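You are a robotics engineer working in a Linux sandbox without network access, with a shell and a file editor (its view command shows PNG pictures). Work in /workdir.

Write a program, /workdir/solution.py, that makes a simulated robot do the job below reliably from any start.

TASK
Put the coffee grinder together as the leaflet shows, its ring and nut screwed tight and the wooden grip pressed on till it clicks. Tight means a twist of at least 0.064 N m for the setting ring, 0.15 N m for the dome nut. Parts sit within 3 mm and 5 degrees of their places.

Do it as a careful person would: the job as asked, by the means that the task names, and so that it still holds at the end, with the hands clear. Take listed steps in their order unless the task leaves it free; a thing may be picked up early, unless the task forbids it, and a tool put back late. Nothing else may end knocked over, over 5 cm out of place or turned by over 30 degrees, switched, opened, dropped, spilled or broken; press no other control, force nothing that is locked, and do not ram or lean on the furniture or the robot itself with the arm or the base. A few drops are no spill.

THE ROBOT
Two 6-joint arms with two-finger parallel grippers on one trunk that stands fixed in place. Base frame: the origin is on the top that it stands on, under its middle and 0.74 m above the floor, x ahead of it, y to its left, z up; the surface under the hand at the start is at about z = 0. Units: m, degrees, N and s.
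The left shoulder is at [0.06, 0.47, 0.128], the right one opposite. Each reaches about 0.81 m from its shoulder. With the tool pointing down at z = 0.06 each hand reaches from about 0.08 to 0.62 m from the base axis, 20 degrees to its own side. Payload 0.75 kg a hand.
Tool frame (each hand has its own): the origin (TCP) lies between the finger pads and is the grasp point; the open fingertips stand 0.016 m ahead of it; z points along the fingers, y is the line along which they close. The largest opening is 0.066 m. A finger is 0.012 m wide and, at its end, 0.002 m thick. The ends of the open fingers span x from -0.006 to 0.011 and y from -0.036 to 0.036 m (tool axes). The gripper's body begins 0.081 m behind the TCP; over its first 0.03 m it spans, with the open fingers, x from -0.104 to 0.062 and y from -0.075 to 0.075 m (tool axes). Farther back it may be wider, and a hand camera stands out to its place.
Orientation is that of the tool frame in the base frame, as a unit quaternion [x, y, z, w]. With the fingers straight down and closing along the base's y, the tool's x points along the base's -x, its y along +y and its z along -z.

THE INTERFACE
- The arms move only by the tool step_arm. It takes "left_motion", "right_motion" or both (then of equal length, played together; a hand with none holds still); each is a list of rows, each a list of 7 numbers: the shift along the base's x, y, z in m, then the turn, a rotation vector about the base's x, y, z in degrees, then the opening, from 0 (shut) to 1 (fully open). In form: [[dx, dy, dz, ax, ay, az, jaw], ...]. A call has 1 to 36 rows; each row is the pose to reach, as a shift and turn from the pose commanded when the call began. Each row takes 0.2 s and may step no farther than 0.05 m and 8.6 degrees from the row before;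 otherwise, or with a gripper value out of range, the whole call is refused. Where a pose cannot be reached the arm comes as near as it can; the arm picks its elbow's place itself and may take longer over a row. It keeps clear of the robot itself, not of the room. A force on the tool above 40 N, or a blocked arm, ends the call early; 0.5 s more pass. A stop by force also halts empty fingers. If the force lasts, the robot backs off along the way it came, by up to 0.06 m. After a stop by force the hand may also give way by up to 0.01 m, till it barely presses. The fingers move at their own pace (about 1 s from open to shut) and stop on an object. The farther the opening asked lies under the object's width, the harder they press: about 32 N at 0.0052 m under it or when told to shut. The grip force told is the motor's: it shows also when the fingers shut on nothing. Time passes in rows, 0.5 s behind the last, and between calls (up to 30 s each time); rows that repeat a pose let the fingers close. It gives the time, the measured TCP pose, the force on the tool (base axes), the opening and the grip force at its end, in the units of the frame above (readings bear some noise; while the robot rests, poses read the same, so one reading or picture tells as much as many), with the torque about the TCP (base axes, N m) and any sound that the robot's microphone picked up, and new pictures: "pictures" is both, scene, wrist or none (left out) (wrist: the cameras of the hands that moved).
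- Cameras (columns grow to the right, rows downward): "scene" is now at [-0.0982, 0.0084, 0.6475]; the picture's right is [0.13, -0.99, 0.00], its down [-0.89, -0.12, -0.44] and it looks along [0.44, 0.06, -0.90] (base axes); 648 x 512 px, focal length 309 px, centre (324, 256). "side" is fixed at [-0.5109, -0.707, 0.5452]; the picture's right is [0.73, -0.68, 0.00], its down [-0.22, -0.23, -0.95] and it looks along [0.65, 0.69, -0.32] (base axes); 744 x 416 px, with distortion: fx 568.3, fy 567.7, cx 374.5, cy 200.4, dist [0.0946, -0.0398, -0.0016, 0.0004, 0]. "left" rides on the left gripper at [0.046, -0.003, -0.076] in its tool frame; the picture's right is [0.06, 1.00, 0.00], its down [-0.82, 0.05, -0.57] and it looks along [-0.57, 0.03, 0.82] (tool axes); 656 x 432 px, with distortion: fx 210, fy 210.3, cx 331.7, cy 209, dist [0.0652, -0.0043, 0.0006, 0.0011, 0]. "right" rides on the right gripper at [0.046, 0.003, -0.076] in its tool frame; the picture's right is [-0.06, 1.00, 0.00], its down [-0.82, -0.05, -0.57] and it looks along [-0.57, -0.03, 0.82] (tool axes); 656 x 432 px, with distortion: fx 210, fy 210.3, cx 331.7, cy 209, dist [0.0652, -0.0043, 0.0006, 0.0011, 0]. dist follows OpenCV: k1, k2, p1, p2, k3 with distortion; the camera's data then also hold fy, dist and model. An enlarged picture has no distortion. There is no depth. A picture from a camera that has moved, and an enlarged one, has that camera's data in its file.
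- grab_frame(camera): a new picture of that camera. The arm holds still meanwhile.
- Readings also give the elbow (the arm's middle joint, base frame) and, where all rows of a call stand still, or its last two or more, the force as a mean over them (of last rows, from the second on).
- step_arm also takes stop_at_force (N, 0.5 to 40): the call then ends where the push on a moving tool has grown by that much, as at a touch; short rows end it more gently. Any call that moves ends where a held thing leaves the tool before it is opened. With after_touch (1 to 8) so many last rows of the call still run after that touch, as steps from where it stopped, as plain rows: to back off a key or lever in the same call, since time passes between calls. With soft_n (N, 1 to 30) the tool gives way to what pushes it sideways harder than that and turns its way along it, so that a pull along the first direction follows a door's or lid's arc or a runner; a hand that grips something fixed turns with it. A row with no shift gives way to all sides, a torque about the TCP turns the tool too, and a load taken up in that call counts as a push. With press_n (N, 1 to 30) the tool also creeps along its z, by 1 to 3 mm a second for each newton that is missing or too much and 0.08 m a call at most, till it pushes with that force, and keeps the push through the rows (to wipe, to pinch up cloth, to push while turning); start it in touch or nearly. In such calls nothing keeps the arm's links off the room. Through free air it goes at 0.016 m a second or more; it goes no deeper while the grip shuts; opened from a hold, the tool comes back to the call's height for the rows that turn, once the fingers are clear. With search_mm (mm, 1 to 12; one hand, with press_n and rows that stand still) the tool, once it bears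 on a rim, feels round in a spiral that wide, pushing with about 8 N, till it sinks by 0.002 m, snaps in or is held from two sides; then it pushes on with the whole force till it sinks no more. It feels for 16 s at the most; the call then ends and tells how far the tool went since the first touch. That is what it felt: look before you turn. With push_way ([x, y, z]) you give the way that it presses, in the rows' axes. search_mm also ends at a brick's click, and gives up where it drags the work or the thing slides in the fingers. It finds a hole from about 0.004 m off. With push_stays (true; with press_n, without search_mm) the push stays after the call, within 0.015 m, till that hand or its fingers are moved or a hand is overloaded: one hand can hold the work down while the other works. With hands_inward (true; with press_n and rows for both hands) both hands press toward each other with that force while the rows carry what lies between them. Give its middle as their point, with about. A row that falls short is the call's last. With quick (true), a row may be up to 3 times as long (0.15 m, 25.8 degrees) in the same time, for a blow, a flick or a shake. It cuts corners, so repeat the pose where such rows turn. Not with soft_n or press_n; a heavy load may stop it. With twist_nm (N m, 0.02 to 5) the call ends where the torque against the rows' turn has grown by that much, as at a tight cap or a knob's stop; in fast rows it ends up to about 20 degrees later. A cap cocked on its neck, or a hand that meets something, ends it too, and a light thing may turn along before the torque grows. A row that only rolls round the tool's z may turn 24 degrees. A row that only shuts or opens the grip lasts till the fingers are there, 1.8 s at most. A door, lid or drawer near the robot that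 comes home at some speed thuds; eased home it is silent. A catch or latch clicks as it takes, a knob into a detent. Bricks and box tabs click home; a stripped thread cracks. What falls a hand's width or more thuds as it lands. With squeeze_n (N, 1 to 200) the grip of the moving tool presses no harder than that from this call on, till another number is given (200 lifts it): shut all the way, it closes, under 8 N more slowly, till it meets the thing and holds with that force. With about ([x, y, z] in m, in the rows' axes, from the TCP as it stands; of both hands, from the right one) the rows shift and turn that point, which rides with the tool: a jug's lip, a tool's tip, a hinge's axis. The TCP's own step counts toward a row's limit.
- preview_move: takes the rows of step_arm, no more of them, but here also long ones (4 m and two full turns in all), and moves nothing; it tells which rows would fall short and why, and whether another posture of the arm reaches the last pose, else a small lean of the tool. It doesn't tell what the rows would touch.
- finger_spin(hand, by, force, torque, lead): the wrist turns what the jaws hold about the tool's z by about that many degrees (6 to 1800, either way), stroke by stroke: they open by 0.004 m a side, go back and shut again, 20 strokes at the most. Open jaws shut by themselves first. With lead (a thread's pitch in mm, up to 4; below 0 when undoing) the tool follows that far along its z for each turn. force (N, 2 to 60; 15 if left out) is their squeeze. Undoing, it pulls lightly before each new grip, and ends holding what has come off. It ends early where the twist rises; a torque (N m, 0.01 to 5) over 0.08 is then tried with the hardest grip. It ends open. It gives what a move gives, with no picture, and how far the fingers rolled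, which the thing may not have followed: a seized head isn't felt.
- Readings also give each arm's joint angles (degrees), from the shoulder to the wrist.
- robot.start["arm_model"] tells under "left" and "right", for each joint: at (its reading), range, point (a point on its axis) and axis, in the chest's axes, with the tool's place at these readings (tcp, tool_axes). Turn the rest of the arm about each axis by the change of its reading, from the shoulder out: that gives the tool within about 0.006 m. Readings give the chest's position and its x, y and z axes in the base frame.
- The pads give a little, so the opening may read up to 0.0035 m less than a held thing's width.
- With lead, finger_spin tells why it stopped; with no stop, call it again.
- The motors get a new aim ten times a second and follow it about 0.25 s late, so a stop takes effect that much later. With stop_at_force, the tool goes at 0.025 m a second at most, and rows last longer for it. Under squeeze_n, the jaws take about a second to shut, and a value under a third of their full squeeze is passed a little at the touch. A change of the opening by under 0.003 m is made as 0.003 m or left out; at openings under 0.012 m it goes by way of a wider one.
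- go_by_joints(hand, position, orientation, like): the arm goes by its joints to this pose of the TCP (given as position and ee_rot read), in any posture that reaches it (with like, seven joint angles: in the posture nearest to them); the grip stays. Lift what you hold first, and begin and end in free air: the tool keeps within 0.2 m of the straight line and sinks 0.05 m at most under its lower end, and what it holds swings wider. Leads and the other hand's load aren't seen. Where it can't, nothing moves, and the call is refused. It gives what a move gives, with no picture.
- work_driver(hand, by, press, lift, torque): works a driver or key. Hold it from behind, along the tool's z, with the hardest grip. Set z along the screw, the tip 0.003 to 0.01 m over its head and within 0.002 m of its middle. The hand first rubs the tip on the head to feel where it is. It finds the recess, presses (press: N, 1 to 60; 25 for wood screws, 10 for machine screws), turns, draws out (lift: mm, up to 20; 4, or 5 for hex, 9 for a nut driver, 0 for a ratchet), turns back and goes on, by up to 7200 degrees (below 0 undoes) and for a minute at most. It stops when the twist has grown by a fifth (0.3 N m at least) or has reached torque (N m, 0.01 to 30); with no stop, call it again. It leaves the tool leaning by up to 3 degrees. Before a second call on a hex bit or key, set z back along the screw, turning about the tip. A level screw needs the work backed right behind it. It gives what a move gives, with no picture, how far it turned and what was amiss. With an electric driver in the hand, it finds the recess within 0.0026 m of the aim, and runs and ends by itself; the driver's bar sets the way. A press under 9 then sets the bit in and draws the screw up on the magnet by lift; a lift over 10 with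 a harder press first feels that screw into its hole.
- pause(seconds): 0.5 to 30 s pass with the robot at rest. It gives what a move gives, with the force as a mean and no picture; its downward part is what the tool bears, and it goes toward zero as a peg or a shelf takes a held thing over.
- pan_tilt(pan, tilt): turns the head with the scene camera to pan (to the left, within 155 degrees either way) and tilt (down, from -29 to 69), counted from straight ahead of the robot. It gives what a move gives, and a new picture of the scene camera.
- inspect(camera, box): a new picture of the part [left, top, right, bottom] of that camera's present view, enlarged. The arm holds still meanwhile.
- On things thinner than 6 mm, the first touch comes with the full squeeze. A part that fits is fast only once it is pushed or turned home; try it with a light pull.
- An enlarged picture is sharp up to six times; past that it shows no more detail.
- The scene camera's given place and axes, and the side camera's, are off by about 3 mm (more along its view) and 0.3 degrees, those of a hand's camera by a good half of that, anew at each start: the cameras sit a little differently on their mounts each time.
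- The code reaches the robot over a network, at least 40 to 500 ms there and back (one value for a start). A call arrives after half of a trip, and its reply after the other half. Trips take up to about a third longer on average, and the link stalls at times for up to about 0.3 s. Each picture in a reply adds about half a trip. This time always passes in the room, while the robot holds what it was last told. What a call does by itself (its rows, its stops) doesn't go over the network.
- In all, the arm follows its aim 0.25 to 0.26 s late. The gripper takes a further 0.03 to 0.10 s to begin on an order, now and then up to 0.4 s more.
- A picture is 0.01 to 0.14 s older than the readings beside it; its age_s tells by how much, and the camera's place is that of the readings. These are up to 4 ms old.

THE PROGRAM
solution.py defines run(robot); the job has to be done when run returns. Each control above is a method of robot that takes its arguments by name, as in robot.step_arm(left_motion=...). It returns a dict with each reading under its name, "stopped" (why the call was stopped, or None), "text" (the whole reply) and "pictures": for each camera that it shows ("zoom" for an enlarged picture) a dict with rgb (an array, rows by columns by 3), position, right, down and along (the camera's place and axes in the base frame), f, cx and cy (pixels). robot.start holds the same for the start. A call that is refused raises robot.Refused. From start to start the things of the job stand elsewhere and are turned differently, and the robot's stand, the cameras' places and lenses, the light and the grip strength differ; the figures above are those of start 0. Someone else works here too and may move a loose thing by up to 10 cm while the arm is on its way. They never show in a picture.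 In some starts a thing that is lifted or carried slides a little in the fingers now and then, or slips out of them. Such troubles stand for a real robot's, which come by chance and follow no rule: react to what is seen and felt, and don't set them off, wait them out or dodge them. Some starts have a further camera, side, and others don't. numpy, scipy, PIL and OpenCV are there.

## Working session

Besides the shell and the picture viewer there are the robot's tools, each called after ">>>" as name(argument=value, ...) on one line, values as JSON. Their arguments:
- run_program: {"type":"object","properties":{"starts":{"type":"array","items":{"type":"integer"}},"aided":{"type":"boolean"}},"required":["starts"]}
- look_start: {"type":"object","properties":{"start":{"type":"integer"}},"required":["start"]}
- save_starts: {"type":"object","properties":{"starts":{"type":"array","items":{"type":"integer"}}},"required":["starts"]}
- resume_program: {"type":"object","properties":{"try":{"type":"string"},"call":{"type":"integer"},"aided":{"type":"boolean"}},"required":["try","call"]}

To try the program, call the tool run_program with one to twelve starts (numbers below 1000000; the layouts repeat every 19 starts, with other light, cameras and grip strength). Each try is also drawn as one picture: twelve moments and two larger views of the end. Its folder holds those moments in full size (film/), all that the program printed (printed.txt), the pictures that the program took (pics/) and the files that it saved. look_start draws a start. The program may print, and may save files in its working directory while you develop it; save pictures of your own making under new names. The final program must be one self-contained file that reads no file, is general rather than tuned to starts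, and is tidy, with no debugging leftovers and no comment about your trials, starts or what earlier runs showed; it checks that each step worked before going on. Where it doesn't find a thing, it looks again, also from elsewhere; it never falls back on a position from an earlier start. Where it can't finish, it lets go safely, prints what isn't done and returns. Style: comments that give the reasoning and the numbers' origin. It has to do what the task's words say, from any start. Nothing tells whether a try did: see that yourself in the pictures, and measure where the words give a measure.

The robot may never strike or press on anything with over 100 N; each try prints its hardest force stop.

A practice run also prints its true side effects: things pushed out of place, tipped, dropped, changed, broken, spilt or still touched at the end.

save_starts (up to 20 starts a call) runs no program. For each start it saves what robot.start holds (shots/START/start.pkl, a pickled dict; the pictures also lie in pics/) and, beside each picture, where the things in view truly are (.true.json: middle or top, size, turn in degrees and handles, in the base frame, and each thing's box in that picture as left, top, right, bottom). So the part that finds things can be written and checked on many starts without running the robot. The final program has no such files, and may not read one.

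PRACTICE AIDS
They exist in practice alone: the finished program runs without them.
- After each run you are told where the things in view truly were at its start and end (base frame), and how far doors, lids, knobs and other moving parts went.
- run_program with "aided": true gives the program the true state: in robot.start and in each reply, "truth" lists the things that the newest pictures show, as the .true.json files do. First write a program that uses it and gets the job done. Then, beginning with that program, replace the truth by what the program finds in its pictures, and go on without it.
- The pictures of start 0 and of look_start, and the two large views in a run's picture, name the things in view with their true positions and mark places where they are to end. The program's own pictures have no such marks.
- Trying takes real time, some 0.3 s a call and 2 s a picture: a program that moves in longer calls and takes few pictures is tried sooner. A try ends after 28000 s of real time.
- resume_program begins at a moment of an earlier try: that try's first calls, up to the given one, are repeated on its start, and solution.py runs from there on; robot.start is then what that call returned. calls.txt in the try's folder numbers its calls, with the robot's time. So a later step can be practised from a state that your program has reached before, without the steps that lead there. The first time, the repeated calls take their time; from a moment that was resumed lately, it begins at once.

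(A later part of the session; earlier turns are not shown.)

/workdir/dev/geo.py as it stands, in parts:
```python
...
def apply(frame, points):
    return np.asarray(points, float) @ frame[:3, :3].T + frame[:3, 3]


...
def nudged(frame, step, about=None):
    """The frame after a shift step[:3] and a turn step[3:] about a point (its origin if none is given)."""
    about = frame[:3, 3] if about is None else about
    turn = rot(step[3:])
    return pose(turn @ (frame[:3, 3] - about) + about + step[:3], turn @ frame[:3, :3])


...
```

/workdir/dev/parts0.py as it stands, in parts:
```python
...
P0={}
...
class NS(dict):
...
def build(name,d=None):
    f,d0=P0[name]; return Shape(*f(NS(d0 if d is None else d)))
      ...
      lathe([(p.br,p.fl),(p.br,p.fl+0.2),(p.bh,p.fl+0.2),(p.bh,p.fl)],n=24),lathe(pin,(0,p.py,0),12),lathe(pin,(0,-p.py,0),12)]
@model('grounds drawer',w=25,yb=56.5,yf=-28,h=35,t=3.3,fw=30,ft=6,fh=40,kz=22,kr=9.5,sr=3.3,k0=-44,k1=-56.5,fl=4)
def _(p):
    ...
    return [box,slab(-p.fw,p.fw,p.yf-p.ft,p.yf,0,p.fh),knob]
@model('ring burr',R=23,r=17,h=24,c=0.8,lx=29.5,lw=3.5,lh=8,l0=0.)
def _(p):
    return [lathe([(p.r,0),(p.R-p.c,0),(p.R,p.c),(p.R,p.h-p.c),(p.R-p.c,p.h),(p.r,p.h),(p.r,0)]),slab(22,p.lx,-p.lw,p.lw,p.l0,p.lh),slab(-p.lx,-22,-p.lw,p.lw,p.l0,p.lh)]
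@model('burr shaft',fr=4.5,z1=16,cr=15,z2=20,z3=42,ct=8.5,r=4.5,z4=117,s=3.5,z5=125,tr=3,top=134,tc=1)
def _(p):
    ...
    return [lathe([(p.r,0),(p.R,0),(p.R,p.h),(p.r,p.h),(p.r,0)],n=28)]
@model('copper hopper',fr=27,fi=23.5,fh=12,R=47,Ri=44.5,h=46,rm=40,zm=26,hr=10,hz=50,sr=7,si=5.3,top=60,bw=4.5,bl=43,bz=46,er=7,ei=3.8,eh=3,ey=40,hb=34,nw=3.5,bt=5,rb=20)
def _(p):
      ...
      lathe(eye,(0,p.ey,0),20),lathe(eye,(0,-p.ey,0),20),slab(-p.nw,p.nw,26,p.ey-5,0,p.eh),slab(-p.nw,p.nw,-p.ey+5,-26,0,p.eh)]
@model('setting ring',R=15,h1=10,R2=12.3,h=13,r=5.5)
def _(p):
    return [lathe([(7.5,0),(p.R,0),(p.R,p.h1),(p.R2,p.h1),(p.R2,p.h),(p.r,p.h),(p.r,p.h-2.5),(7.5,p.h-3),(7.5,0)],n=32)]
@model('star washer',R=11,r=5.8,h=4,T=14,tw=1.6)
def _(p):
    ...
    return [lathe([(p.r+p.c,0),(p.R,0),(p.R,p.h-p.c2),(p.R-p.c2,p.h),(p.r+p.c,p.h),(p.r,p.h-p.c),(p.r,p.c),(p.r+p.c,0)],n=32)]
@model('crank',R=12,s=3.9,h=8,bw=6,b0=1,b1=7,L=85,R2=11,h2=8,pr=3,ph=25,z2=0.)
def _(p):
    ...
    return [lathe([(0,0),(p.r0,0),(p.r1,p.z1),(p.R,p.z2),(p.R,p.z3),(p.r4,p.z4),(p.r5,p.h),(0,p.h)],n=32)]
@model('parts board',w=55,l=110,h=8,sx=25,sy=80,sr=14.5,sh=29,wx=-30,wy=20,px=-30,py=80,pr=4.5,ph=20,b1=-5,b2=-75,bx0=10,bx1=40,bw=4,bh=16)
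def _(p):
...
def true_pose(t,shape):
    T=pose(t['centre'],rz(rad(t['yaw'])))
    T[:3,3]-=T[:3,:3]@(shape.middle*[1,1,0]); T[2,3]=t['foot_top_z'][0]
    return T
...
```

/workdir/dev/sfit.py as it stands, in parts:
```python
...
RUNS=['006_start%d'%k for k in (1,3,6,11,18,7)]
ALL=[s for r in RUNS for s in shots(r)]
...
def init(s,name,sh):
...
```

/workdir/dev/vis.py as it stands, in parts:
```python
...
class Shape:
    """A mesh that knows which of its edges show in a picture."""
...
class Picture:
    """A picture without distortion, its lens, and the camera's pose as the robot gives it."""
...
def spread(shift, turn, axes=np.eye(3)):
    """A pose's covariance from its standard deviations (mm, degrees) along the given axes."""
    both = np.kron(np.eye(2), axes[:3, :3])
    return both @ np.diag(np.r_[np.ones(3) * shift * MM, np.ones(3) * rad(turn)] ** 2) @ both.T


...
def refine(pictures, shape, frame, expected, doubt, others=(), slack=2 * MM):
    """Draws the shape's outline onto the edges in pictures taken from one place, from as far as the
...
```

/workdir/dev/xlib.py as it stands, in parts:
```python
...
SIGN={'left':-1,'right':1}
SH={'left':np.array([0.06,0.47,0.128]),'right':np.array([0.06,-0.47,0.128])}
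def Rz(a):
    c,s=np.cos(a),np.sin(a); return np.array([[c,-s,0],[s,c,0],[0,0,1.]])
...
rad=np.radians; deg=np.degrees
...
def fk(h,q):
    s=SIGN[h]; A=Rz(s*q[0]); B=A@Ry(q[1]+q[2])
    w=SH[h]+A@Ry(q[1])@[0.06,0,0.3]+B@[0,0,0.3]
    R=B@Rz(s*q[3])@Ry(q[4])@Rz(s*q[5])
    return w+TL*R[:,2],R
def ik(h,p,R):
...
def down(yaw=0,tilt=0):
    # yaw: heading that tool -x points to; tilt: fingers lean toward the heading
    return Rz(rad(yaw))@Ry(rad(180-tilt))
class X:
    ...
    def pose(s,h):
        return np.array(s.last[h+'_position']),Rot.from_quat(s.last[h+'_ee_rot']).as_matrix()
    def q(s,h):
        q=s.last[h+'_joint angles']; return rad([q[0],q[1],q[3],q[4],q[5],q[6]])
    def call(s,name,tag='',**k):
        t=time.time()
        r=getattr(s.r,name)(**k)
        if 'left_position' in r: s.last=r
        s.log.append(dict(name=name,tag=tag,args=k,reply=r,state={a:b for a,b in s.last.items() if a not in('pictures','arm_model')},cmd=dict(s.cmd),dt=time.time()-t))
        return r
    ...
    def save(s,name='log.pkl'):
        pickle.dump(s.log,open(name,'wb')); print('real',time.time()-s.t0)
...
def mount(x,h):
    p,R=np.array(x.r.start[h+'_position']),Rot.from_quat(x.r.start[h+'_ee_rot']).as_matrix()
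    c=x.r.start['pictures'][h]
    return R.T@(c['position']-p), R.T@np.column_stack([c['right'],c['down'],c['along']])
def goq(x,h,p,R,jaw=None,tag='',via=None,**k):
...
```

View /workdir/pics/a.png

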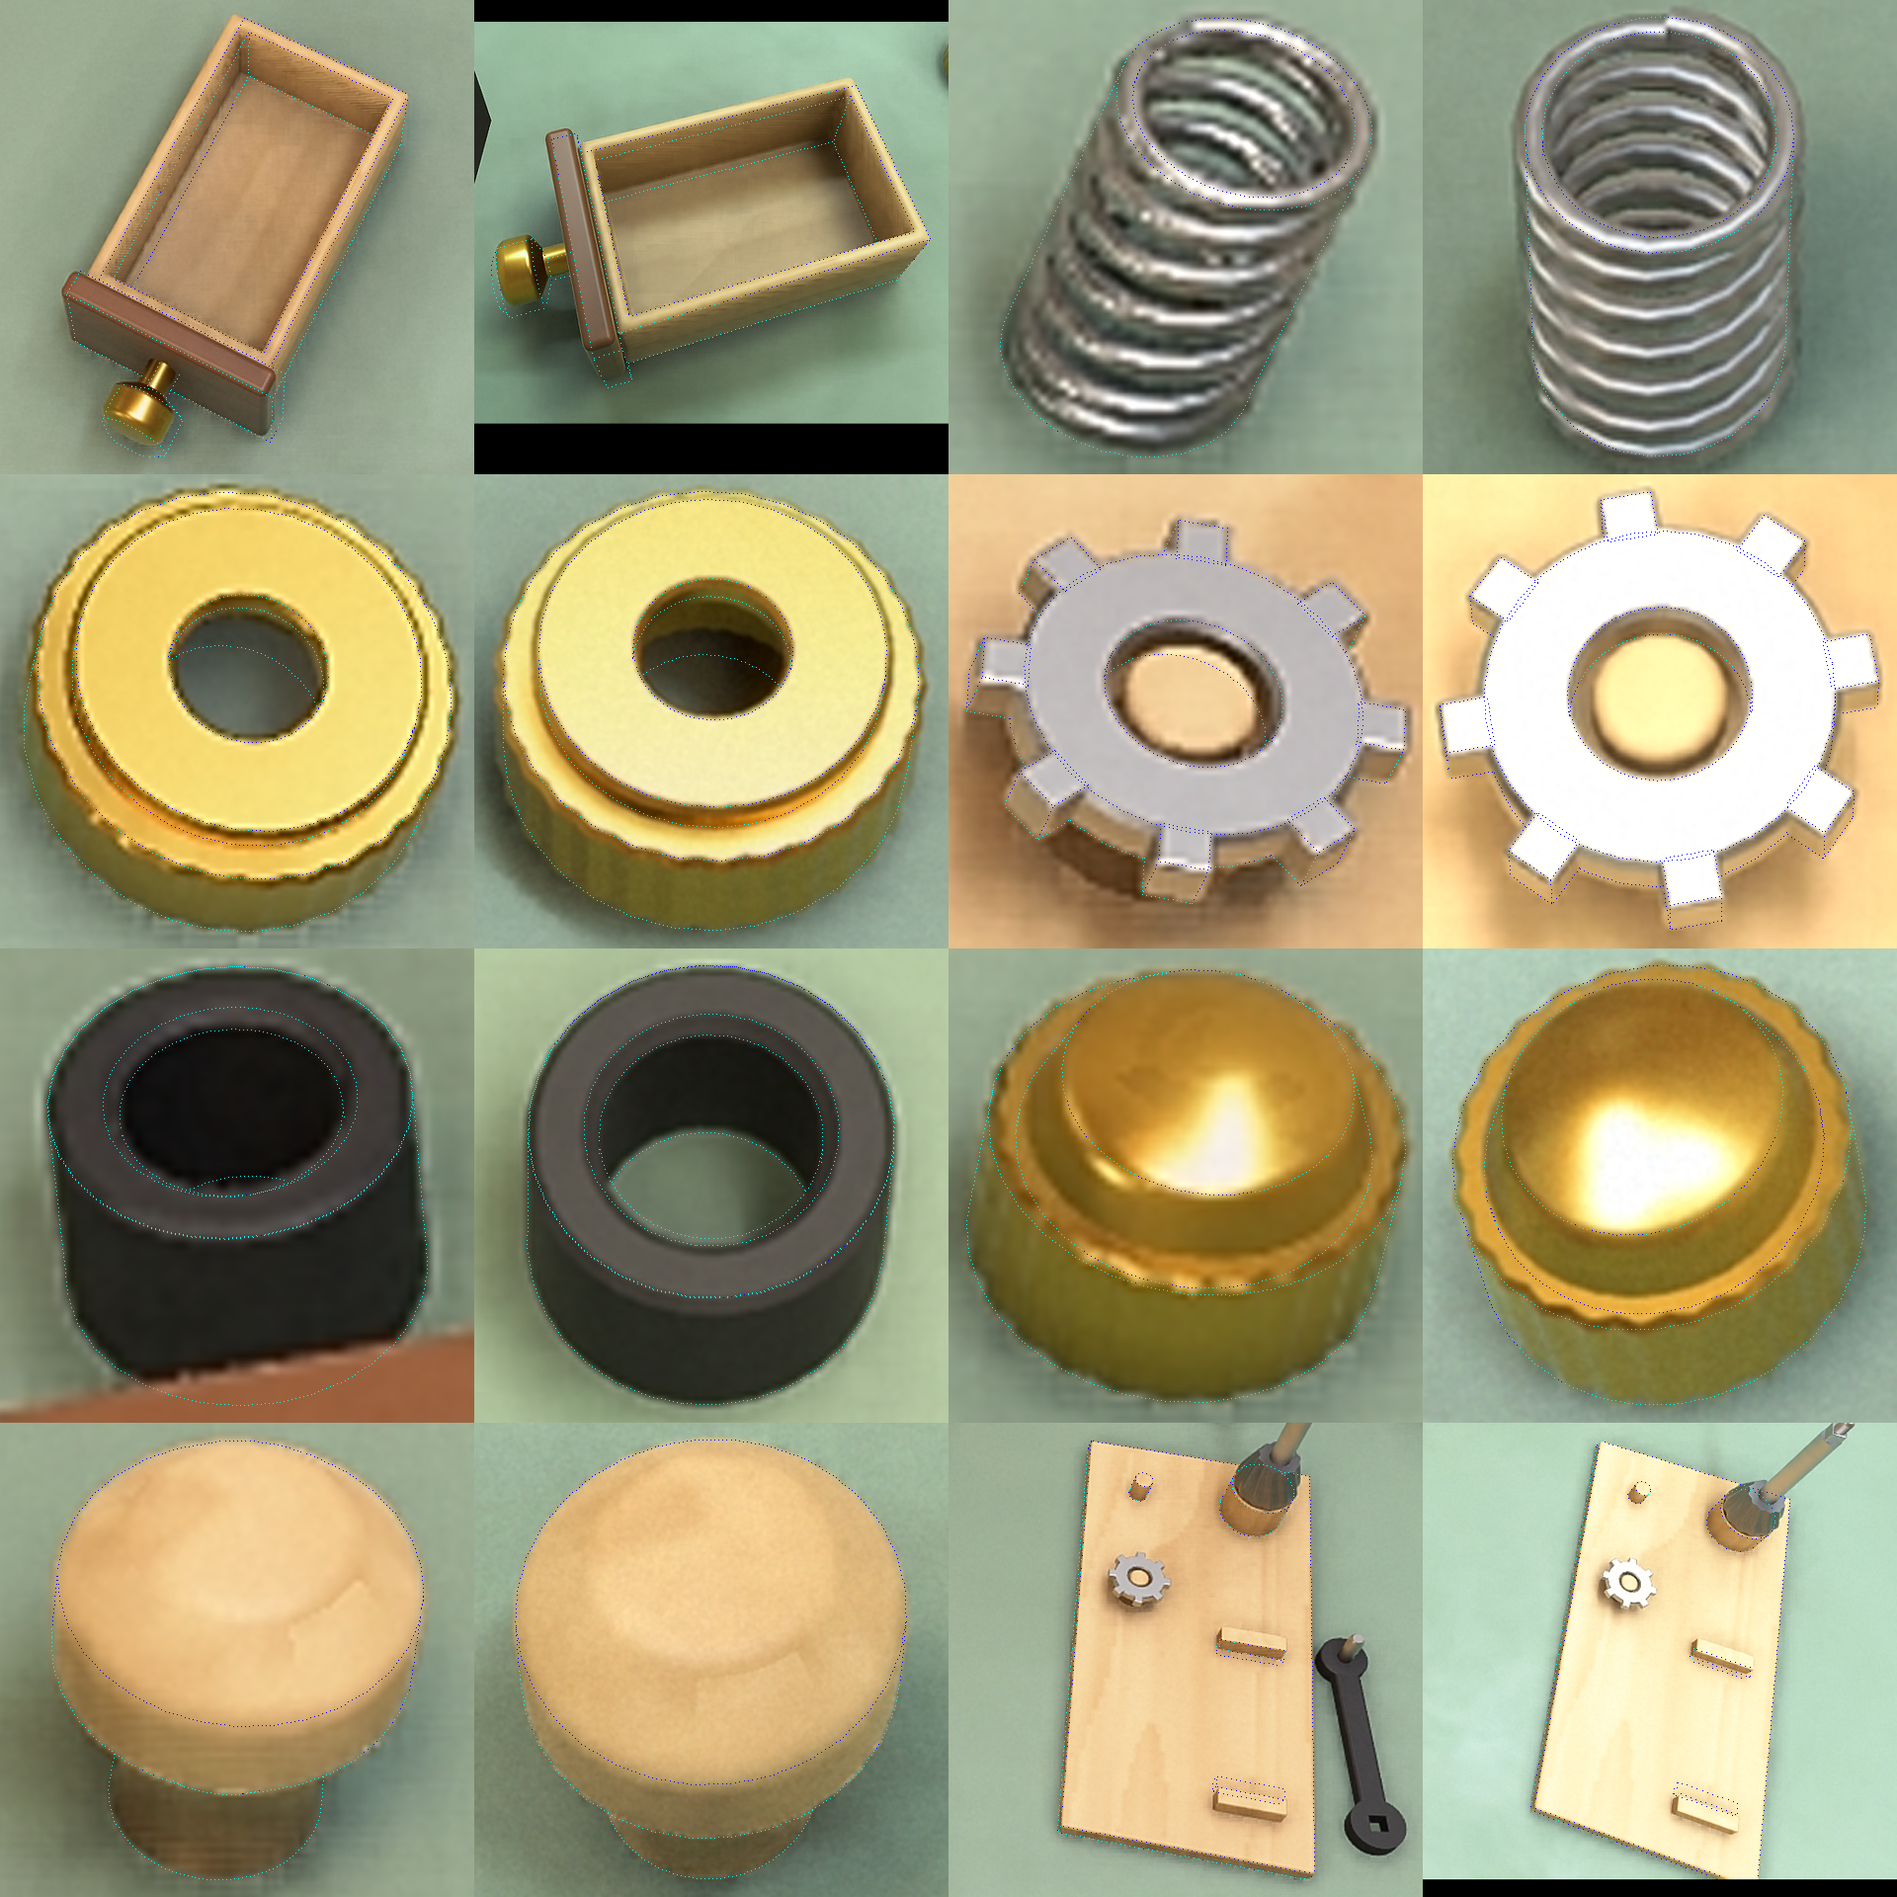

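```bash
cd /workdir/dev; python3 - <<'EOF'
s=open('parts0.py').read()
s=s.replace("R=23,r=17,h=24,c=0.8,lx=29.5,lw=3.5,lh=8,l0=0.","R=23,r=16.9,h=24,c=1.0,lx=29.4,lw=3.7,lh=8.3,l0=0.2")
s=s.replace("ct=8.5,r=4.5,z4=117,s=3.5,z5=125,tr=3,top=134,tc=1","ct=8.5,r=4.95,z4=117,s=3.4,z5=124,tr=2.95,top=134,tc=1").replace("z1=16,cr=15,z2=20","z1=20,cr=14.85,z2=21.5")
s=s.replace("fr=27,fi=23.5,fh=12,R=47,Ri=44.5,h=46,rm=40,zm=26,hr=10,hz=50,sr=7,si=5.3,top=60,bw=4.5,bl=43,bz=46,er=7,ei=3.8,eh=3,ey=40,hb=34,nw=3.5,bt=5,rb=20","fr=28,fi=24.1,fh=11,R=46.9,Ri=45.1,h=46,rm=37,zm=21.4,hr=10.8,hz=52,sr=7.1,si=5.4,top=60,bw=4.8,bl=43.4,bz=44.8,er=8,ei=3.6,eh=2.6,ey=40,hb=32,nw=5,bt=6.2,rb=24")
s=s.replace("R=12,s=3.9,h=8,bw=6,b0=1,b1=7,L=85,R2=11,h2=8,pr=3,ph=25,z2=0.","R=12,s=3.9,h=8,bw=5.5,b0=0.3,b1=7.8,L=85,R2=10.8,h2=7.9,pr=3.4,ph=24.8,z2=0.")
s=s.replace("R=15,h1=10,R2=12.3,h=13,r=5.5","R=15.5,h1=10.2,R2=12.9,h=13,r=5.95")
s=s.replace("R=11,r=5.8,h=4,T=14,tw=1.6","R=11.3,r=5.96,h=4,T=14.1,tw=1.66")
s=s.replace("w=55,l=110,h=8,sx=25,sy=80,sr=14.5,sh=29","w=54.8,l=109.7,h=8,sx=25,sy=80,sr=14.7,sh=28").replace("b1=-5,b2=-75,bx0=10,bx1=40,bw=4,bh=16","b1=-3,b2=-80,bx0=10,bx1=40,bw=4,bh=16")
s=s.replace("h=35,t=3.3,fw=30,ft=6,fh=40,kz=22,kr=9.5,sr=3.3,k0=-44,k1=-56.5,fl=4","h=36,t=3.2,fw=29.8,ft=6.7,fh=40,kz=22,kr=9,sr=2.9,k0=-44,k1=-56,fl=5")
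open('parts0.py','w').write(s)
EOF
cat > kin1.py <<'EOF'
from sfit import *
import xlib
def world_shape(truth):
    sol=[]
    for n,t in truth.items():
        if n in P0 and t['tilt']==0:
            T=true_pose(t,build(n)); f,d=P0[n]
            sol+=[x@T[:3,:3].T+T[:3,3]*1000 for x in f(NS(d))]
    return Shape(*sol)
out=[]
for r in RUNS:
    S=[s for s in ALL if s['run']==r]; sh=world_shape(S[0]['truth'])
    for s in S:
        if s['kind']=='zoom' and s['cam']!='scene':
            name=s['tag']; 
            if s['truth'][name]['tilt']!=0: continue
            v=init(s,name,build(name))
            if not v: continue
            full=[t for t in S if t['i']==s['i']-1][0]; F=Picture(full['pic'])
            best=None
            for tr in range(3):
                T=v['T']@inv(true_pose(s['truth'][name],build(name)))
                if tr: T=nudged(T,np.r_[0,0,0,np.random.randn(3)*0.03],about=v['T'][:3,3])
                cov=spread(100,20)
                sh.middle=apply(inv(T),v['T'][:3,3]); sh.reach=2
                T,sc,_=refine([F],sh,T,T,cov,slack=0.016)
                T,sc,_=refine([F],sh,T,T,cov,slack=0.006)
                if best is None or sc>best[1]: best=T,sc
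            T,sc=best; h=s['cam']; st=s['state']
            tool=pose(st[h+'_position'],Rotation.from_quat(st[h+'_ee_rot']).as_matrix())
            true=inv(T)@inv(F.pose)@tool
            g=gap(tool,true); q=st[h+'_joint angles']; q=np.array([q[0],q[1],q[3],q[4],q[5],q[6]])
            dq=deg(xlib.ik(h,true[:3,3],true[:3,:3])-xlib.ik(h,tool[:3,3],tool[:3,:3]))
            print(r[9:],h[0],f'{name[-6:]:7s}{sc:.2f}','q',q.round(0),'d',(g[:3]*1000).round(1),deg(g[3:]).round(1),'dq',dq.round(1))
EOF
time python3 kin1.py | awk '$4>0.3 || $5>0.3' | cut -c1-170
```

```text
1 l r body 0.59 q [ 44.   6. 100.   1.  75. -63.] d [-2.7 -3.2  0.7] [-1.1  0.9  0. ] dq [-0.1 -0.  -0.1  1.5  0.  -0.5]
1 l r body 0.51 q [ 46. -15. 125.   1.  50.  -1.] d [-0.2 -3.4  1.1] [-1.1  1.1  0.1] dq [-0.5  0.4 -0.5  2.1  0.2 -1.2]
1 l hopper 0.51 q [  8.  -1. 108.   1.  74. -64.] d [ 0.8 -3.6 -1. ] [-1.5  0.7 -0. ] dq [-0.3  0.6 -0.5  1.6  0.4 -0.8]
1 r g ring 0.57 q [75. -0. 99.  1. 71. -1.] d [ 2.2 -0.7 -1.4] [-1.8 -1.2  2.2] dq [ 0.3  0.9 -1.  -1.4  1.5 -1.6]
1 l drawer 0.50 q [ 77.   7.  99.   1.  76. -64.] d [-6.1 -4.2 -2.3] [-0.3  0.4 -0.2] dq [ 0.8  0.5 -0.2  0.4 -0.5  0.5]
1 l me nut 0.44 q [49. 32. 58.  1. 83.  1.] d [-0.6 -2.9  2. ] [-0.9  1.2 -0.4] dq [-0.3  0.6 -1.4  1.6  0.9 -0.7]
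1 l n grip 0.37 q [47. 22. 78.  1. 70.  0.] d [-1.  -3.1  2. ] [-1.   1.1 -0.1] dq [-0.3  0.3 -0.8  1.6  0.6 -0.7]
1 l spacer 0.50 q [ 26.  21.  79.   1.  81. -63.] d [-0.2 -2.8 -0.1] [-1.3  1.  -0.3] dq [-0.4  0.4 -0.6  1.6  0.5 -0.9]
1 r spring 0.26 q [36. 13. 82.  1. 75. -0.] d [ -7.7 -11.7   0.9] [ 0.8 -1.3  2.5] dq [-0.8 -3.5  4.9  0.5 -2.8 -3.6]
1 r crank  0.58 q [ 53.  -4. 104.  -0.  80.  67.] d [ 4.2 -1.9  3.6] [-1.5  0.5  2.5] dq [-0.4  1.1 -1.9 -0.6  2.3 -2.9]
1 r washer 0.57 q [55. 18. 76. -0. 86. 65.] d [ 1.3 -0.5  0.6] [-1.8 -0.5  2.2] dq [ 0.5  0.9 -1.5 -1.5  1.7 -1.7]
1 r  shaft 0.33 q [ 40.  -3. 104.   1.  58.  -1.] d [-6.8 -3.2 -0.1] [-1.9 -2.1  0.4] dq [ 1.8 -1.5  1.9 -3.7 -0.7  2.3]
3 l r body 0.59 q [ 63.   4. 101.   1.  75. -63.] d [-1.1  1.   5.3] [0.4 1.  3.4] dq [-0.3 -0.  -1.   0.8  1.8  2.9]
3 l r body 0.60 q [ 65. -17. 127.   1.  50.  -1.] d [-1.5  0.4  4.4] [-0.1  2.1  3.1] dq [-0.3 -0.1 -0.9  1.   1.7  2.7]
3 l hopper 0.59 q [ 38.   5. 100.   1.  76. -64.] d [-1.5  0.4  3. ] [0.  1.1 3.4] dq [-0.3  0.1 -0.7  0.7  1.5  2.9]
3 l g ring 0.51 q [57.  7. 91.  1. 73. -0.] d [-1.6 -0.6  4.3] [-0.   1.5  3.2] dq [-0.1  0.3 -1.3  0.8  1.7  3.1]
3 l drawer 0.31 q [ 57. -28. 132.   1.  76. -67.] d [1.2 0.7 0.9] [-0.1  1.9  3.1] dq [-2.   0.7 -0.6  1.7  0.9  0.6]
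3 r n grip 0.58 q [66.  3. 96.  1. 71.  0.] d [10.4 -0.1 -2.5] [-3.3 -3.5  0.1] dq [ 0.9  1.9 -2.  -4.8  1.9  1.5]
3 r spring 0.19 q [ 47.  -6. 107.   1.  69.  -0.] d [-0.5 -7.2 20.1] [-5.4 -3.1 -1.9] dq [ 3.  -0.4 -3.5 -6.8  6.1  5.7]
3 r crank  0.73 q [39. 22. 70. -0. 88. 65.] d [  1.3 -26.7  -5.7] [ 3.5 -4.2  0. ] dq [ -2.9  -6.9  11.7   0.3 -10.2  -2.9]
3 r washer 0.44 q [ 73. -12. 112.  -0.  80.  68.] d [12.7 -0.1 -0.5] [-3.1 -4.6 -0. ] dq [ 1.2  1.8 -1.5 -5.3  1.5  2.1]
3 r  shaft 0.35 q [ 50. -40. 135.   1.  65.  -0.] d [ 9.8 -7.3 -4.3] [-2.6 -2.5 -0.4] dq [ 0.   0.6  0.5 -3.9 -0.6  0.9]
6 l r body 0.51 q [ 62.  28.  62.   1.  93. -63.] d [ 1.9  2.2 -3.1] [ 0.3  0.8 -1.2] dq [-0.5  0.4  0.   0.4  0.3 -1.7]
6 l r body 0.69 q [ 65.  -2. 103.   1.  59.  -1.] d [ 3.5  3.  -3.1] [ 0.8  0.1 -1.1] dq [-0.8  0.3  0.1  0.4  0.4 -2.1]
6 l hopper 0.72 q [ 46.   6.  98.   1.  77. -64.] d [ 1.7  1.7 -3.6] [ 0.1  1.1 -1.1] dq [-0.7  0.7 -0.2  0.7  0.4 -2. ]
6 l drawer 0.65 q [ 26. -18. 124.   1.  74. -67.] d [-0.2 -2.3 -5.8] [-0.3  0.8 -0.9] dq [-0.   0.9  0.4  0.7 -0.7 -1.1]
6 l g burr 0.62 q [ 26.  12.  90.   1.  79. -65.] d [ 0.1  0.3 -2.5] [-0.1  0.8 -0.9] dq [-0.2  0.5 -0.2  0.4  0.4 -1.2]
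6 r me nut 0.46 q [53.  0. 99.  1. 71. -0.] d [ 1.3 -6.4 -0.7] [-2.6  0.5  0.3] dq [-0.2  0.7 -1.  -1.1  2.6 -0.3]
6 r n grip 0.69 q [ 77. -27. 116.   1.  82.   0.] d [ 6.9 -9.1  0.3] [-2.4 -0.1  0.3] dq [-1.8  0.2 -0.4 -0.4  2.6 -2.1]
6 r spacer 0.68 q [ 59.  28.  50.   0. 102.  56.] d [-0.  -6.1  0.9] [-2.6  0.4 -0.1] dq [ 0.   1.  -1.8 -1.   3.3 -0.1]
6 r spring 0.69 q [ 74. -31. 117.   1.  84.  -4.] d [ 6.9 -9.   0.6] [-2.5  0.1  0.2] dq [-2.1  0.3 -0.6 -0.3  2.6 -2.4]
6 r crank  0.61 q [ 39. -26. 113.  -0.  92.  61.] d [ 0.5 -3.   5.2] [-2.7  1.7  0. ] dq [ 0.3  1.8 -2.3 -1.1  3.6  0.1]
6 r washer 0.63 q [50. -4. 92. -0. 90. 58.] d [ 0.4 -4.4  1.4] [-2.7  0.9  0. ] dq [ 0.1  1.1 -1.6 -1.   3.  -0. ]
6 r  shaft 0.40 q [ 30. -23. 113.   2.  71. -12.] d [ 0.2 -4.2  0.4] [-2.5  1.8  0.3] dq [ 0.   1.4 -1.8 -1.2  3.2 -0.2]
11 l r body 0.58 q [ 59.  23.  74.   1.  83. -62.] d [-4.8 -2.2  0.3] [-1.1 -0.7 -0.5] dq [ 0.7 -1.1  1.7 -0.  -1.9  0.1]
11 l r body 0.64 q [ 60.   1. 107.   2.  51.  -1.] d [-5.9 -5.4  2.4] [-1.1 -1.  -0.7] dq [ 1.3 -0.5  0.5 -0.6 -1.5  0.8]
11 l hopper 0.58 q [ 16.  -4. 111.   1.  74. -64.] d [-3.2 -1.  -3.1] [ 0.4 -1.  -0.7] dq [ 0.7 -0.9  1.6 -0.6 -1.6  0.2]
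11 l g ring 0.51 q [ 45. -13. 121.   1.  62.  -1.] d [-4.1 -5.6 -0.5] [-0.7 -1.2 -0.8] dq [ 1.6 -0.6  0.8 -0.6 -1.7  1. ]
11 l drawer 0.43 q [ 74. -11. 118.   1.  74. -65.] d [-2.4 -9.6  2.7] [ 0.7  1.4 -0.1] dq [ 0.2  2.1 -2.7  1.2  1.6 -0.2]
11 l g burr 0.61 q [ 38. -16. 123.   1.  74. -67.] d [-3.5 -1.3 -1.5] [-0.3 -0.9 -0.6] dq [ 1.  -0.9  1.1 -0.3 -1.1  0.4]
11 r n grip 0.49 q [46. 22. 70.  1. 79. -0.] d [ 2.3 -0.9 -1.6] [-3.5 -2.1  1.5] dq [ 1.3  1.  -1.4 -3.9  1.4 -0.1]
11 r spacer 0.48 q [68. 15. 82. -0. 84. 66.] d [ 4.2 -1.7 -0.7] [-2.6 -2.7  1.8] dq [ 1.   1.  -1.2 -3.5  1.6 -0.4]
11 r spring 0.18 q [48.  7. 92.  1. 72. -0.] d [-7.3 -3.3 19.4] [-4.1 -2.7  1.4] dq [ 2.8 -1.  -2.5 -5.1  4.8  2. ]
11 l crank  0.65 q [ 71.  14.  80.   1.  87. -66.] d [-5.2 -1.8  0.3] [-1.5 -0.9 -0.5] dq [ 0.9 -1.2  1.6 -0.4 -2.1  0.5]
11 r washer 0.63 q [56.  4. 93. -0. 82. 66.] d [ 5.  -2.3 -0.5] [-3.1 -2.2  1.8] dq [ 1.1  1.  -1.2 -3.6  1.5 -0.3]
11 r  shaft 0.42 q [ 38. -16. 118.   1.  58.  -1.] d [-0.7 -2.1 -1.2] [-3.4 -2.5  0.8] dq [ 2.5 -0.2  0.4 -5.4  0.1  3. ]
18 l r body 0.65 q [ 55.  21.  78.   1.  82. -62.] d [ -6.5 -15.3   0.6] [-4.2 -3.7 -2.7] dq [ 2.  -2.1  3.2 -0.7 -6.7 -0.6]
18 l r body 0.56 q [ 57.  -0. 109.   2.  51.  -2.] d [-10.1 -14.3   8.1] [-4.2 -4.5 -2.7] dq [ 3.  -2.2  2.5 -2.  -6.3  1. ]
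18 l hopper 0.56 q [ 10. -12. 119.   1.  74. -65.] d [-0.1 -0.5 -0.1] [-0.1 -5.6 -2.7] dq [ 0.7 -3.6  3.5 -0.9 -5.4 -1.8]
18 l g ring 0.65 q [ 61. -35. 137.   2.  67.  -2.] d [ -9.3 -16.    5.8] [-4.9 -3.2 -2.7] dq [ 5.3 -2.2  1.  -1.4 -4.7  2.9]
18 l drawer 0.28 q [ 77. -29. 123.   1.  83. -39.] d [-10.6 -27.4  17.8] [-0.9 -0.7 -1.2] dq [ 4.6  4.1 -6.3 -0.8  1.2  3.5]
18 l g burr 0.44 q [ 34.  -1. 108.   1.  69. -32.] d [-2.7 -9.1  1.8] [-2.5 -5.1 -2.8] dq [ 1.9 -2.9  3.5 -0.8 -6.1 -0.8]
18 r me nut 0.31 q [ 77. -16. 109.   1.  78.  -0.] d [ -5.9 -15.  -27.4] [ 2.7 -0.  -3.8] dq [ 0.6 -4.3  9.4 -0.2 -7.8  4.3]
18 l n grip 0.54 q [ 72.  -4. 104.  -3.  67.  35.] d [-15.3 -18.3   6.7] [-5.3 -2.9 -3. ] dq [ 3.7 -1.3  1.2 -1.8 -5.7  1.4]
18 r spring 0.19 q [47. 14. 76.  0. 82.  2.] d [ -0.6 -22.6   4.5] [2.9 1.2 0.2] dq [-3.5 -4.2  5.2  3.4 -2.1 -3.8]
18 r crank  0.58 q [60.  1. 91. -0. 90. 67.] d [ 1.8 -6.  -1.4] [-0.8  4.  -5.2] dq [-2.5  1.  -0.8  3.2  2.5  2.6]
18 r washer 0.62 q [49.  1. 91. -0. 90. 68.] d [-1.7 -3.9 -2.4] [-0.3  3.3 -5.5] dq [-1.6  0.8 -0.4  2.5  1.9  3.8]
18 r  shaft 0.23 q [ 29. -27. 119.   1.  69.   0.] d [ 3.4 -3.7 -6.8] [ 2.5  3.9 -0.8] dq [-4.5  1.8 -0.4  5.3  1.2 -4.1]
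7 l r body 0.47 q [ 57.   7.  98.   1.  76. -62.] d [ 2.7 -1.1  0.4] [ 0.6 -2.2 -0. ] dq [ 0.9 -0.  -0.  -2.3 -0.6  1.5]
7 l r body 0.64 q [ 58. -14. 124.   1.  49.  -1.] d [ 1.1 -0.3  1.4] [ 0.2 -1.4 -0.3] dq [ 0.7 -0.2  0.1 -1.8 -0.4  1.1]
7 l hopper 0.58 q [ 24.   8.  96.   1.  76. -63.] d [2.5 1.3 0.8] [ 1.3 -1.1  0. ] dq [ 0.5 -0.  -0.1 -1.7 -0.3  0.9]
7 l g ring 0.55 q [ 41.  -0. 108.   1.  62.  -0.] d [1.9 0.2 0.9] [ 0.8 -1.5 -0.1] dq [ 0.6 -0.2  0.1 -1.8 -0.6  1.1]
7 l drawer 0.35 q [ 49. -25. 130.   1.  75. -66.] d [ 5.5 -6.   3.7] [ 3.6 -1.1 -0.3] dq [ 2.6  3.  -3.  -3.1  2.2  3.1]
7 r n grip 0.30 q [ 24. -17. 117.   1.  70.  -1.] d [2.9 2.9 0.3] [-1.8 -0.5 -0.3] dq [ 1.7  0.9 -0.9 -2.3  0.3  2.4]
7 l spacer 0.50 q [ 48.  31.  62.   1.  88. -63.] d [ 3.3 -1.4  1.2] [ 0.8 -1.7  0.2] dq [ 0.6  0.3 -0.8 -1.8 -0.1  0.9]
7 l spring 0.73 q [64.  8. 91.  1. 72. -0.] d [ 1.8 -1.4  0.5] [ 0.3 -2.   0.2] dq [ 0.8 -0.  -0.  -2.2 -0.6  1.4]
7 r crank  0.66 q [51. 22. 70.  0. 88. 64.] d [ 1.4  3.1 -2.5] [-1.2 -1.2 -0.6] dq [ 0.8  0.9 -0.9 -1.7  0.2  1.5]
7 r  shaft 0.47 q [35.  9. 91.  1. 61. -1.] d [ 1.8  3.9 -2. ] [-1.  -0.8 -0.2] dq [ 0.9  0.8 -0.6 -1.8 -0.1  1.6]
real	0m19.722s
user	0m38.583s
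sys	0m0.368s
```

```bash
cd /workdir/dev; cat > e4.py <<'EOF'
BAND=rad([0.25,1.05,0.85,0.3,0.5,0.4])
def run(robot):
    x=X(robot); rng=np.random.default_rng(1)
    T={t['name']:t for t in robot.start['truth']}
    def park(h):
        s=-SIGN[h]; hd=s*50
        goq(x,h,SH[h]+Rz(rad(hd))@[0.27,0,0.16],down(hd))
    def qread(h): return ik(h,*x.pose(h))
    def send(h,Q,tag):
        p0,R0=x.cmd[h]; C=[fk(h,q) for q in Q]
        rows=[[*map(float,a-p0),*map(float,Rot.from_matrix(b@R0.T).as_rotvec(degrees=True)),x.jaw[h]] for a,b in C]
        x.cmd[h]=C[-1]
        r=x.call('step_arm',tag=tag,**{h+'_motion':rows}); x.log[-1]['Q']=Q
        if r['stopped'] or 'reach' in r['text']: print('!!',tag,r['stopped'],[l for l in r['text'].split('\n') if 'reach' in l])
    def fine(h,q1,tag,hold=3):
        q0=qread(h); d=q1-q0; s=np.sign(d)*(abs(d)>rad(0.04))
        send(h,[q1+s*BAND]*hold+[q1],tag); x.log[-1]['q0']=q0
    def shot(h,c,w,tag):
        mp,mR=mount(x,h); p,R=x.pose(h); cp=p+R@mp; d=(R@mR).T@(c-cp); u=331.7+210*d[0]/d[2]; v=209+210*d[1]/d[2]; hh=w*432/656
        u=np.clip(u,w,656-w); v=np.clip(v,hh,432-hh)
        x.call('inspect',camera=h,box=[int(u-w),int(v-hh),int(u+w),int(v+hh)],tag=tag)
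    park('right'); h='left'
    B=np.array(T['grinder body']['centre'])
    hd=deg(np.arctan2(*(B-SH[h])[1::-1]))
    p=np.r_[B[:2],0.2]; R=down(hd)
    r=x.call('go_by_joints',hand=h,position=list(map(float,p)),orientation=list(map(float,Rot.from_matrix(R).as_quat())),tag='gbj'); x.cmd[h]=(p,R); print(r['text'])
    x.call('pause',seconds=15,tag='relax')
    mp,mR=mount(x,h)
    def viewpose(c,tilt,roll,dh,zt):
        R=down(deg(np.arctan2(*(c-SH[h])[1::-1]))+dh,tilt)@Rz(rad(roll)); a=R@mR@[0,-0.4,1]; a/=np.linalg.norm(a)
        dist=(zt+(R@mp)[2]-c[2])/-a[2]
        return c-dist*a-R@mp,R
    p,R=viewpose(B,0,0,0,0.17); goq(x,h,p,R); q=ik(h,p,R)
    fine(h,q,'f0'); fine(h,q,'f0'); shot(h,B,120,'grinder body')
    # one joint at a time, there and back
    for j in range(6):
        for d in (1.5,-0.5,-1.0):
            q=q.copy(); q[j]+=rad(d); fine(h,q,f'j{j} {d}'); shot(h,B,120,'grinder body')
    for k in range(24):
        pp=p+rng.normal(size=3)*(0.003 if k<12 else 0.001); fine(h,ik(h,pp,R),'rand',hold=3 if k%2 else 5)
    for k in range(6):
        pp=p+[0,0,0.01*((k%2)*2-1)]; fine(h,ik(h,pp,R),'z'); shot(h,B,120,'grinder body')
    for n in ('grinder body','copper hopper','grinder body','ring burr'):
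        c=np.array(T[n]['centre'])
        for k in range(5):
            for tr in range(50):
                p,R=viewpose(c,rng.uniform(-15,35),rng.uniform(-150,150),rng.uniform(-30,30),rng.uniform(0.15,0.2)); q=ik(h,p,R)
                if q is not None and np.hypot(*(p-SH[h])[:2])>0.22 and np.hypot(*p[:2])>0.22 and p[0]<0.42 and p[1]>-0.02 and deg(q[4])<118 and deg(q[2])>25 and abs(deg(q[5]))<165 and deg(q[1])>-45 and (R@mR)[2,2]<-0.55: break
            else: continue
            goq(x,h,p,R); fine(h,q,'big'); shot(h,c,120 if n!='ring burr' else 80,n)
    x.save()
EOF
cat xlib.py e4.py > ../solution.py
```

```text
(no output)
```

>>> run_program(starts=[3,18,7], aided=true)

```text
start 3: the program ran to its end; ended at 212 s after 138 calls; force stops 0; side effects: none; picture: runs/007_start3/film.png
truly, at the start (base frame, m): grinder body middle [0.216, 0.126, 0.049], turned -86.0 degrees; grounds drawer middle [0.154, 0.274, 0.02], turned -70.0 degrees; ring burr middle [0.019, 0.301, 0.012], turned -138.0 degrees; burr shaft middle [0.243, -0.251, 0.075], turned -96.0 degrees; spring middle [0.358, -0.155, 0.012], turned 144.0 degrees; copper hopper middle [0.353, 0.216, 0.03], turned 6.0 degrees; star washer middle [0.189, -0.19, 0.02], turned -96.0 degrees; spacer middle [0.08, 0.033, 0.007], turned -161.0 degrees; crank middle [0.461, -0.201, 0.013], turned 4.0 degrees; setting ring middle [0.341, 0.044, 0.007], turned 52.0 degrees; dome nut middle [0.129, 0.003, 0.01], turned -83.0 degrees; wooden grip middle [0.254, -0.027, 0.018], turned 82.0 degrees; parts board middle [0.166, -0.217, 0.015], turned -96.0 degrees; grinder leaflet middle [0.559, 0.29, 0.133], turned -90.0 degrees; leaf pane middle [0.285, -0.457, 0.046], turned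 -90.0 degrees; amber pane middle [0.37, -0.457, 0.046], turned -90.0 degrees
truly, at the end (base frame, m): grinder body middle [0.234, 0.063, 0.049], turned -94.0 degrees; grounds drawer middle [0.154, 0.274, 0.02], turned -70.0 degrees; ring burr middle [0.019, 0.301, 0.012], turned -138.0 degrees; burr shaft middle [0.243, -0.251, 0.075], turned -96.0 degrees; spring middle [0.358, -0.155, 0.012], turned 144.0 degrees; copper hopper middle [0.353, 0.216, 0.03], turned 6.0 degrees; star washer middle [0.189, -0.19, 0.02], turned -96.0 degrees; spacer middle [0.08, 0.033, 0.007], turned -161.0 degrees; crank middle [0.461, -0.201, 0.013], turned 4.0 degrees; setting ring middle [0.341, 0.044, 0.007], turned 52.0 degrees; dome nut middle [0.129, 0.003, 0.01], turned -83.0 degrees; wooden grip middle [0.254, -0.027, 0.018], turned 82.0 degrees; tulip pane middle [0.2, -0.543, 0.046], turned -90.0 degrees; amber pane middle [0.285, -0.543, 0.046], turned -90.0 degrees; blue pane middle [0.37, -0.543, 0.046], turned -90.0 degrees; blue pane middle [0.2, -0.457, 0.046], turned -90.0 degrees
t: 5.8
left_position: [0.2183, 0.1243, 0.1874]
left_ee_rot: [0.537, 0.843, 0.01, -0.015]
left_contact_force: [1.7, -6.1, 1.7]
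left_wrist_torque: [0.06, 0.04, 0.01]
left_grip_width: 0.0661
left_grip_force: 0.0
left_joint angles: [65.4, 5.8, 0.0, 90.6, 0.0, 85.7, 0.3]
left_elbow: [0.0971, 0.389, 0.4211]
right_position: [0.236, -0.6814, 0.2876]
right_ee_rot: [0.424, 0.906, 0.008, -0.002]
right_contact_force: [2.6, -3.3, 1.6]
right_wrist_torque: [-0.09, -0.13, 0.01]
right_grip_width: 0.0661
right_grip_force: 0.1
right_joint angles: [-50.7, -14.5, 0.0, 94.1, 0.7, 101.1, -0.5]
right_elbow: [0.0491, -0.4559, 0.4333]
chest position: [-0.0002, 0.0001, 0.128]
chest axes: [[1.0, 0.0, 0.0], [0.0, 1.0, 0.0], [0.0, 0.0, 1.0]]
head pan, tilt: [9.7, 60.9]
!!  None ["left hand out of reach, approached as far as the arm can: row 4 (row 4: the arm would meet the robot's body; short by 0.007 m and 4.0 degrees)"]
!!  None ["left hand out of reach, approached as far as the arm can: row 3 (row 3: the arm would meet the robot's body; short by 0.004 m and 1.0 degrees)"]
!!  None ["left hand out of reach, approached as far as the arm can: row 1 (row 1: the arm would meet the robot's body; short by 0.007 m and 7.0 degrees)"]
!!  None ["left hand out of reach, approached as far as the arm can: row 2 (row 2: the arm would meet the robot's body; short by 0.007 m and 11.0 degrees)"]
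real 243.3188202381134

start 18: the program ran to its end; ended at 209 s after 144 calls; force stops 0; side effects: none; picture: runs/007_start18/film.png
truly, at the start (base frame, m): grinder body middle [0.314, 0.076, 0.049], turned 34.0 degrees; grounds drawer middle [0.039, 0.228, 0.02], turned 49.0 degrees; ring burr middle [0.305, 0.225, 0.012], turned -68.0 degrees; burr shaft middle [0.338, -0.29, 0.075], turned -119.0 degrees; spring middle [0.401, -0.069, 0.012], turned 59.0 degrees; copper hopper middle [0.34, 0.394, 0.03], turned -168.0 degrees; star washer middle [0.312, -0.212, 0.02], turned -119.0 degrees; spacer middle [0.454, -0.052, 0.007], turned -15.0 degrees; crank middle [0.259, -0.159, 0.021], turned -138.0 degrees; setting ring middle [0.187, 0.231, 0.007], turned -118.0 degrees; dome nut middle [0.121, -0.085, 0.01], turned -70.0 degrees; wooden grip middle [0.158, 0.024, 0.018], turned -140.0 degrees; parts board middle [0.28, -0.229, 0.015], turned -119.0 degrees; grinder leaflet middle [0.547, 0.26, 0.133], turned -90.0 degrees; leaf pane middle [0.285, -0.457, 0.046], turned -90.0 degrees; amber pane middle [0.37, -0.457, 0.046], turned -90.0 degrees
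truly, at the end (base frame, m): grinder body middle [0.314, 0.076, 0.049], turned 34.0 degrees; grounds drawer middle [0.039, 0.228, 0.02], turned 49.0 degrees; ring burr middle [0.305, 0.225, 0.012], turned -68.0 degrees; burr shaft middle [0.338, -0.29, 0.075], turned -119.0 degrees; spring middle [0.401, -0.069, 0.012], turned 59.0 degrees; copper hopper middle [0.34, 0.394, 0.03], turned -168.0 degrees; star washer middle [0.312, -0.212, 0.02], turned -119.0 degrees; spacer middle [0.454, -0.052, 0.007], turned -15.0 degrees; crank middle [0.259, -0.159, 0.021], turned -138.0 degrees; setting ring middle [0.187, 0.231, 0.007], turned -118.0 degrees; dome nut middle [0.121, -0.085, 0.01], turned -70.0 degrees; wooden grip middle [0.158, 0.024, 0.018], turned -140.0 degrees; tulip pane middle [0.2, -0.543, 0.046], turned -90.0 degrees; amber pane middle [0.285, -0.543, 0.046], turned -90.0 degrees; blue pane middle [0.37, -0.543, 0.046], turned -90.0 degrees; grinder leaflet middle [0.547, 0.26, 0.133], turned -90.0 degrees
t: 6.0
left_position: [0.3155, 0.0761, 0.1878]
left_ee_rot: [0.473, 0.881, 0.007, -0.012]
left_contact_force: [3.9, -4.5, 2.0]
left_wrist_torque: [0.15, 0.07, 0.04]
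left_grip_width: 0.066
left_grip_force: 0.0
left_joint angles: [57.0, 23.8, 0.0, 64.6, 0.0, 93.3, 0.4]
left_elbow: [0.1551, 0.3229, 0.379]
right_position: [0.236, -0.6787, 0.2897]
right_ee_rot: [0.423, 0.906, 0.008, -0.004]
right_contact_force: [3.3, -2.8, 2.3]
right_wrist_torque: [0.11, 0.07, 0.0]
right_grip_width: 0.066
right_grip_force: 0.1
right_joint angles: [-50.4, -14.7, 0.0, 94.0, 0.7, 101.6, -0.3]
right_elbow: [0.0481, -0.4561, 0.4329]
chest position: [-0.0003, 0.0, 0.1281]
chest axes: [[1.0, 0.0, 0.0], [0.0, 1.0, 0.0], [0.0, 0.0, 1.0]]
head pan, tilt: [6.2, 64.0]
real 245.2141239643097

start 7: the program ran to its end; ended at 175 s after 129 calls; force stops 0; side effects: none; picture: runs/007_start7/film.png
truly, at the start (base frame, m): grinder body middle [0.264, 0.134, 0.049], turned -19.0 degrees; grounds drawer middle [0.191, 0.281, 0.02], turned -105.0 degrees; ring burr middle [0.223, 0.455, 0.012], turned -177.0 degrees; burr shaft middle [0.496, -0.16, 0.075], turned -127.0 degrees; spring middle [0.283, 0.017, 0.012], turned 116.0 degrees; copper hopper middle [0.422, 0.289, 0.03], turned -32.0 degrees; star washer middle [0.481, -0.08, 0.02], turned -127.0 degrees; spacer middle [0.384, 0.068, 0.007], turned 165.0 degrees; crank middle [0.391, -0.117, 0.021], turned 66.0 degrees; setting ring middle [0.392, 0.186, 0.007], turned -143.0 degrees; dome nut middle [0.087, 0.062, 0.01], turned 144.0 degrees; wooden grip middle [0.402, -0.311, 0.018], turned -150.0 degrees; parts board middle [0.447, -0.092, 0.015], turned -127.0 degrees; grinder leaflet middle [0.609, 0.34, 0.133], turned -90.0 degrees; blue pane middle [0.25, -0.407, 0.046], turned -90.0 degrees; leaf pane middle [0.335, -0.407, 0.046], turned -90.0 degrees
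truly, at the end (base frame, m): grinder body middle [0.264, 0.134, 0.049], turned -19.0 degrees; grounds drawer middle [0.191, 0.281, 0.02], turned -105.0 degrees; ring burr middle [0.223, 0.455, 0.012], turned -177.0 degrees; burr shaft middle [0.496, -0.16, 0.075], turned -127.0 degrees; spring middle [0.283, 0.017, 0.012], turned 116.0 degrees; copper hopper middle [0.422, 0.289, 0.03], turned -32.0 degrees; star washer middle [0.481, -0.08, 0.02], turned -127.0 degrees; spacer middle [0.384, 0.068, 0.007], turned 165.0 degrees; crank middle [0.391, -0.117, 0.021], turned 66.0 degrees; setting ring middle [0.392, 0.186, 0.007], turned -143.0 degrees; dome nut middle [0.087, 0.062, 0.01], turned 144.0 degrees; wooden grip middle [0.402, -0.311, 0.018], turned -150.0 degrees; tulip pane middle [0.25, -0.493, 0.046], turned -90.0 degrees; amber pane middle [0.335, -0.493, 0.046], turned -90.0 degrees; grinder leaflet middle [0.609, 0.34, 0.133], turned -90.0 degrees; blue pane middle [0.42, -0.493, 0.046], turned -90.0 degrees
t: 7.1
left_position: [0.2656, 0.1348, 0.2001]
left_ee_rot: [0.488, 0.873, 0.002, -0.003]
left_contact_force: [1.5, -1.3, 2.7]
left_wrist_torque: [0.13, 0.09, 0.01]
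left_grip_width: 0.0659
left_grip_force: 0.0
left_joint angles: [58.5, 6.9, 0.0, 86.7, 0.0, 86.8, 0.1]
left_elbow: [0.1098, 0.389, 0.4191]
right_position: [0.2326, -0.6817, 0.2911]
right_ee_rot: [0.424, 0.905, 0.01, -0.003]
right_contact_force: [2.4, -2.7, 1.9]
right_wrist_torque: [0.06, 0.04, -0.03]
right_grip_width: 0.0659
right_grip_force: 0.0
right_joint angles: [-51.4, -14.7, 0.0, 93.7, 0.9, 101.9, -1.1]
right_elbow: [0.048, -0.4557, 0.4328]
chest position: [-0.0, -0.0, 0.1279]
chest axes: [[1.0, 0.0, 0.0], [0.0, 1.0, 0.0], [0.0, 0.0, 1.0]]
head pan, tilt: [10.7, 59.3]
real 211.77711009979248
```

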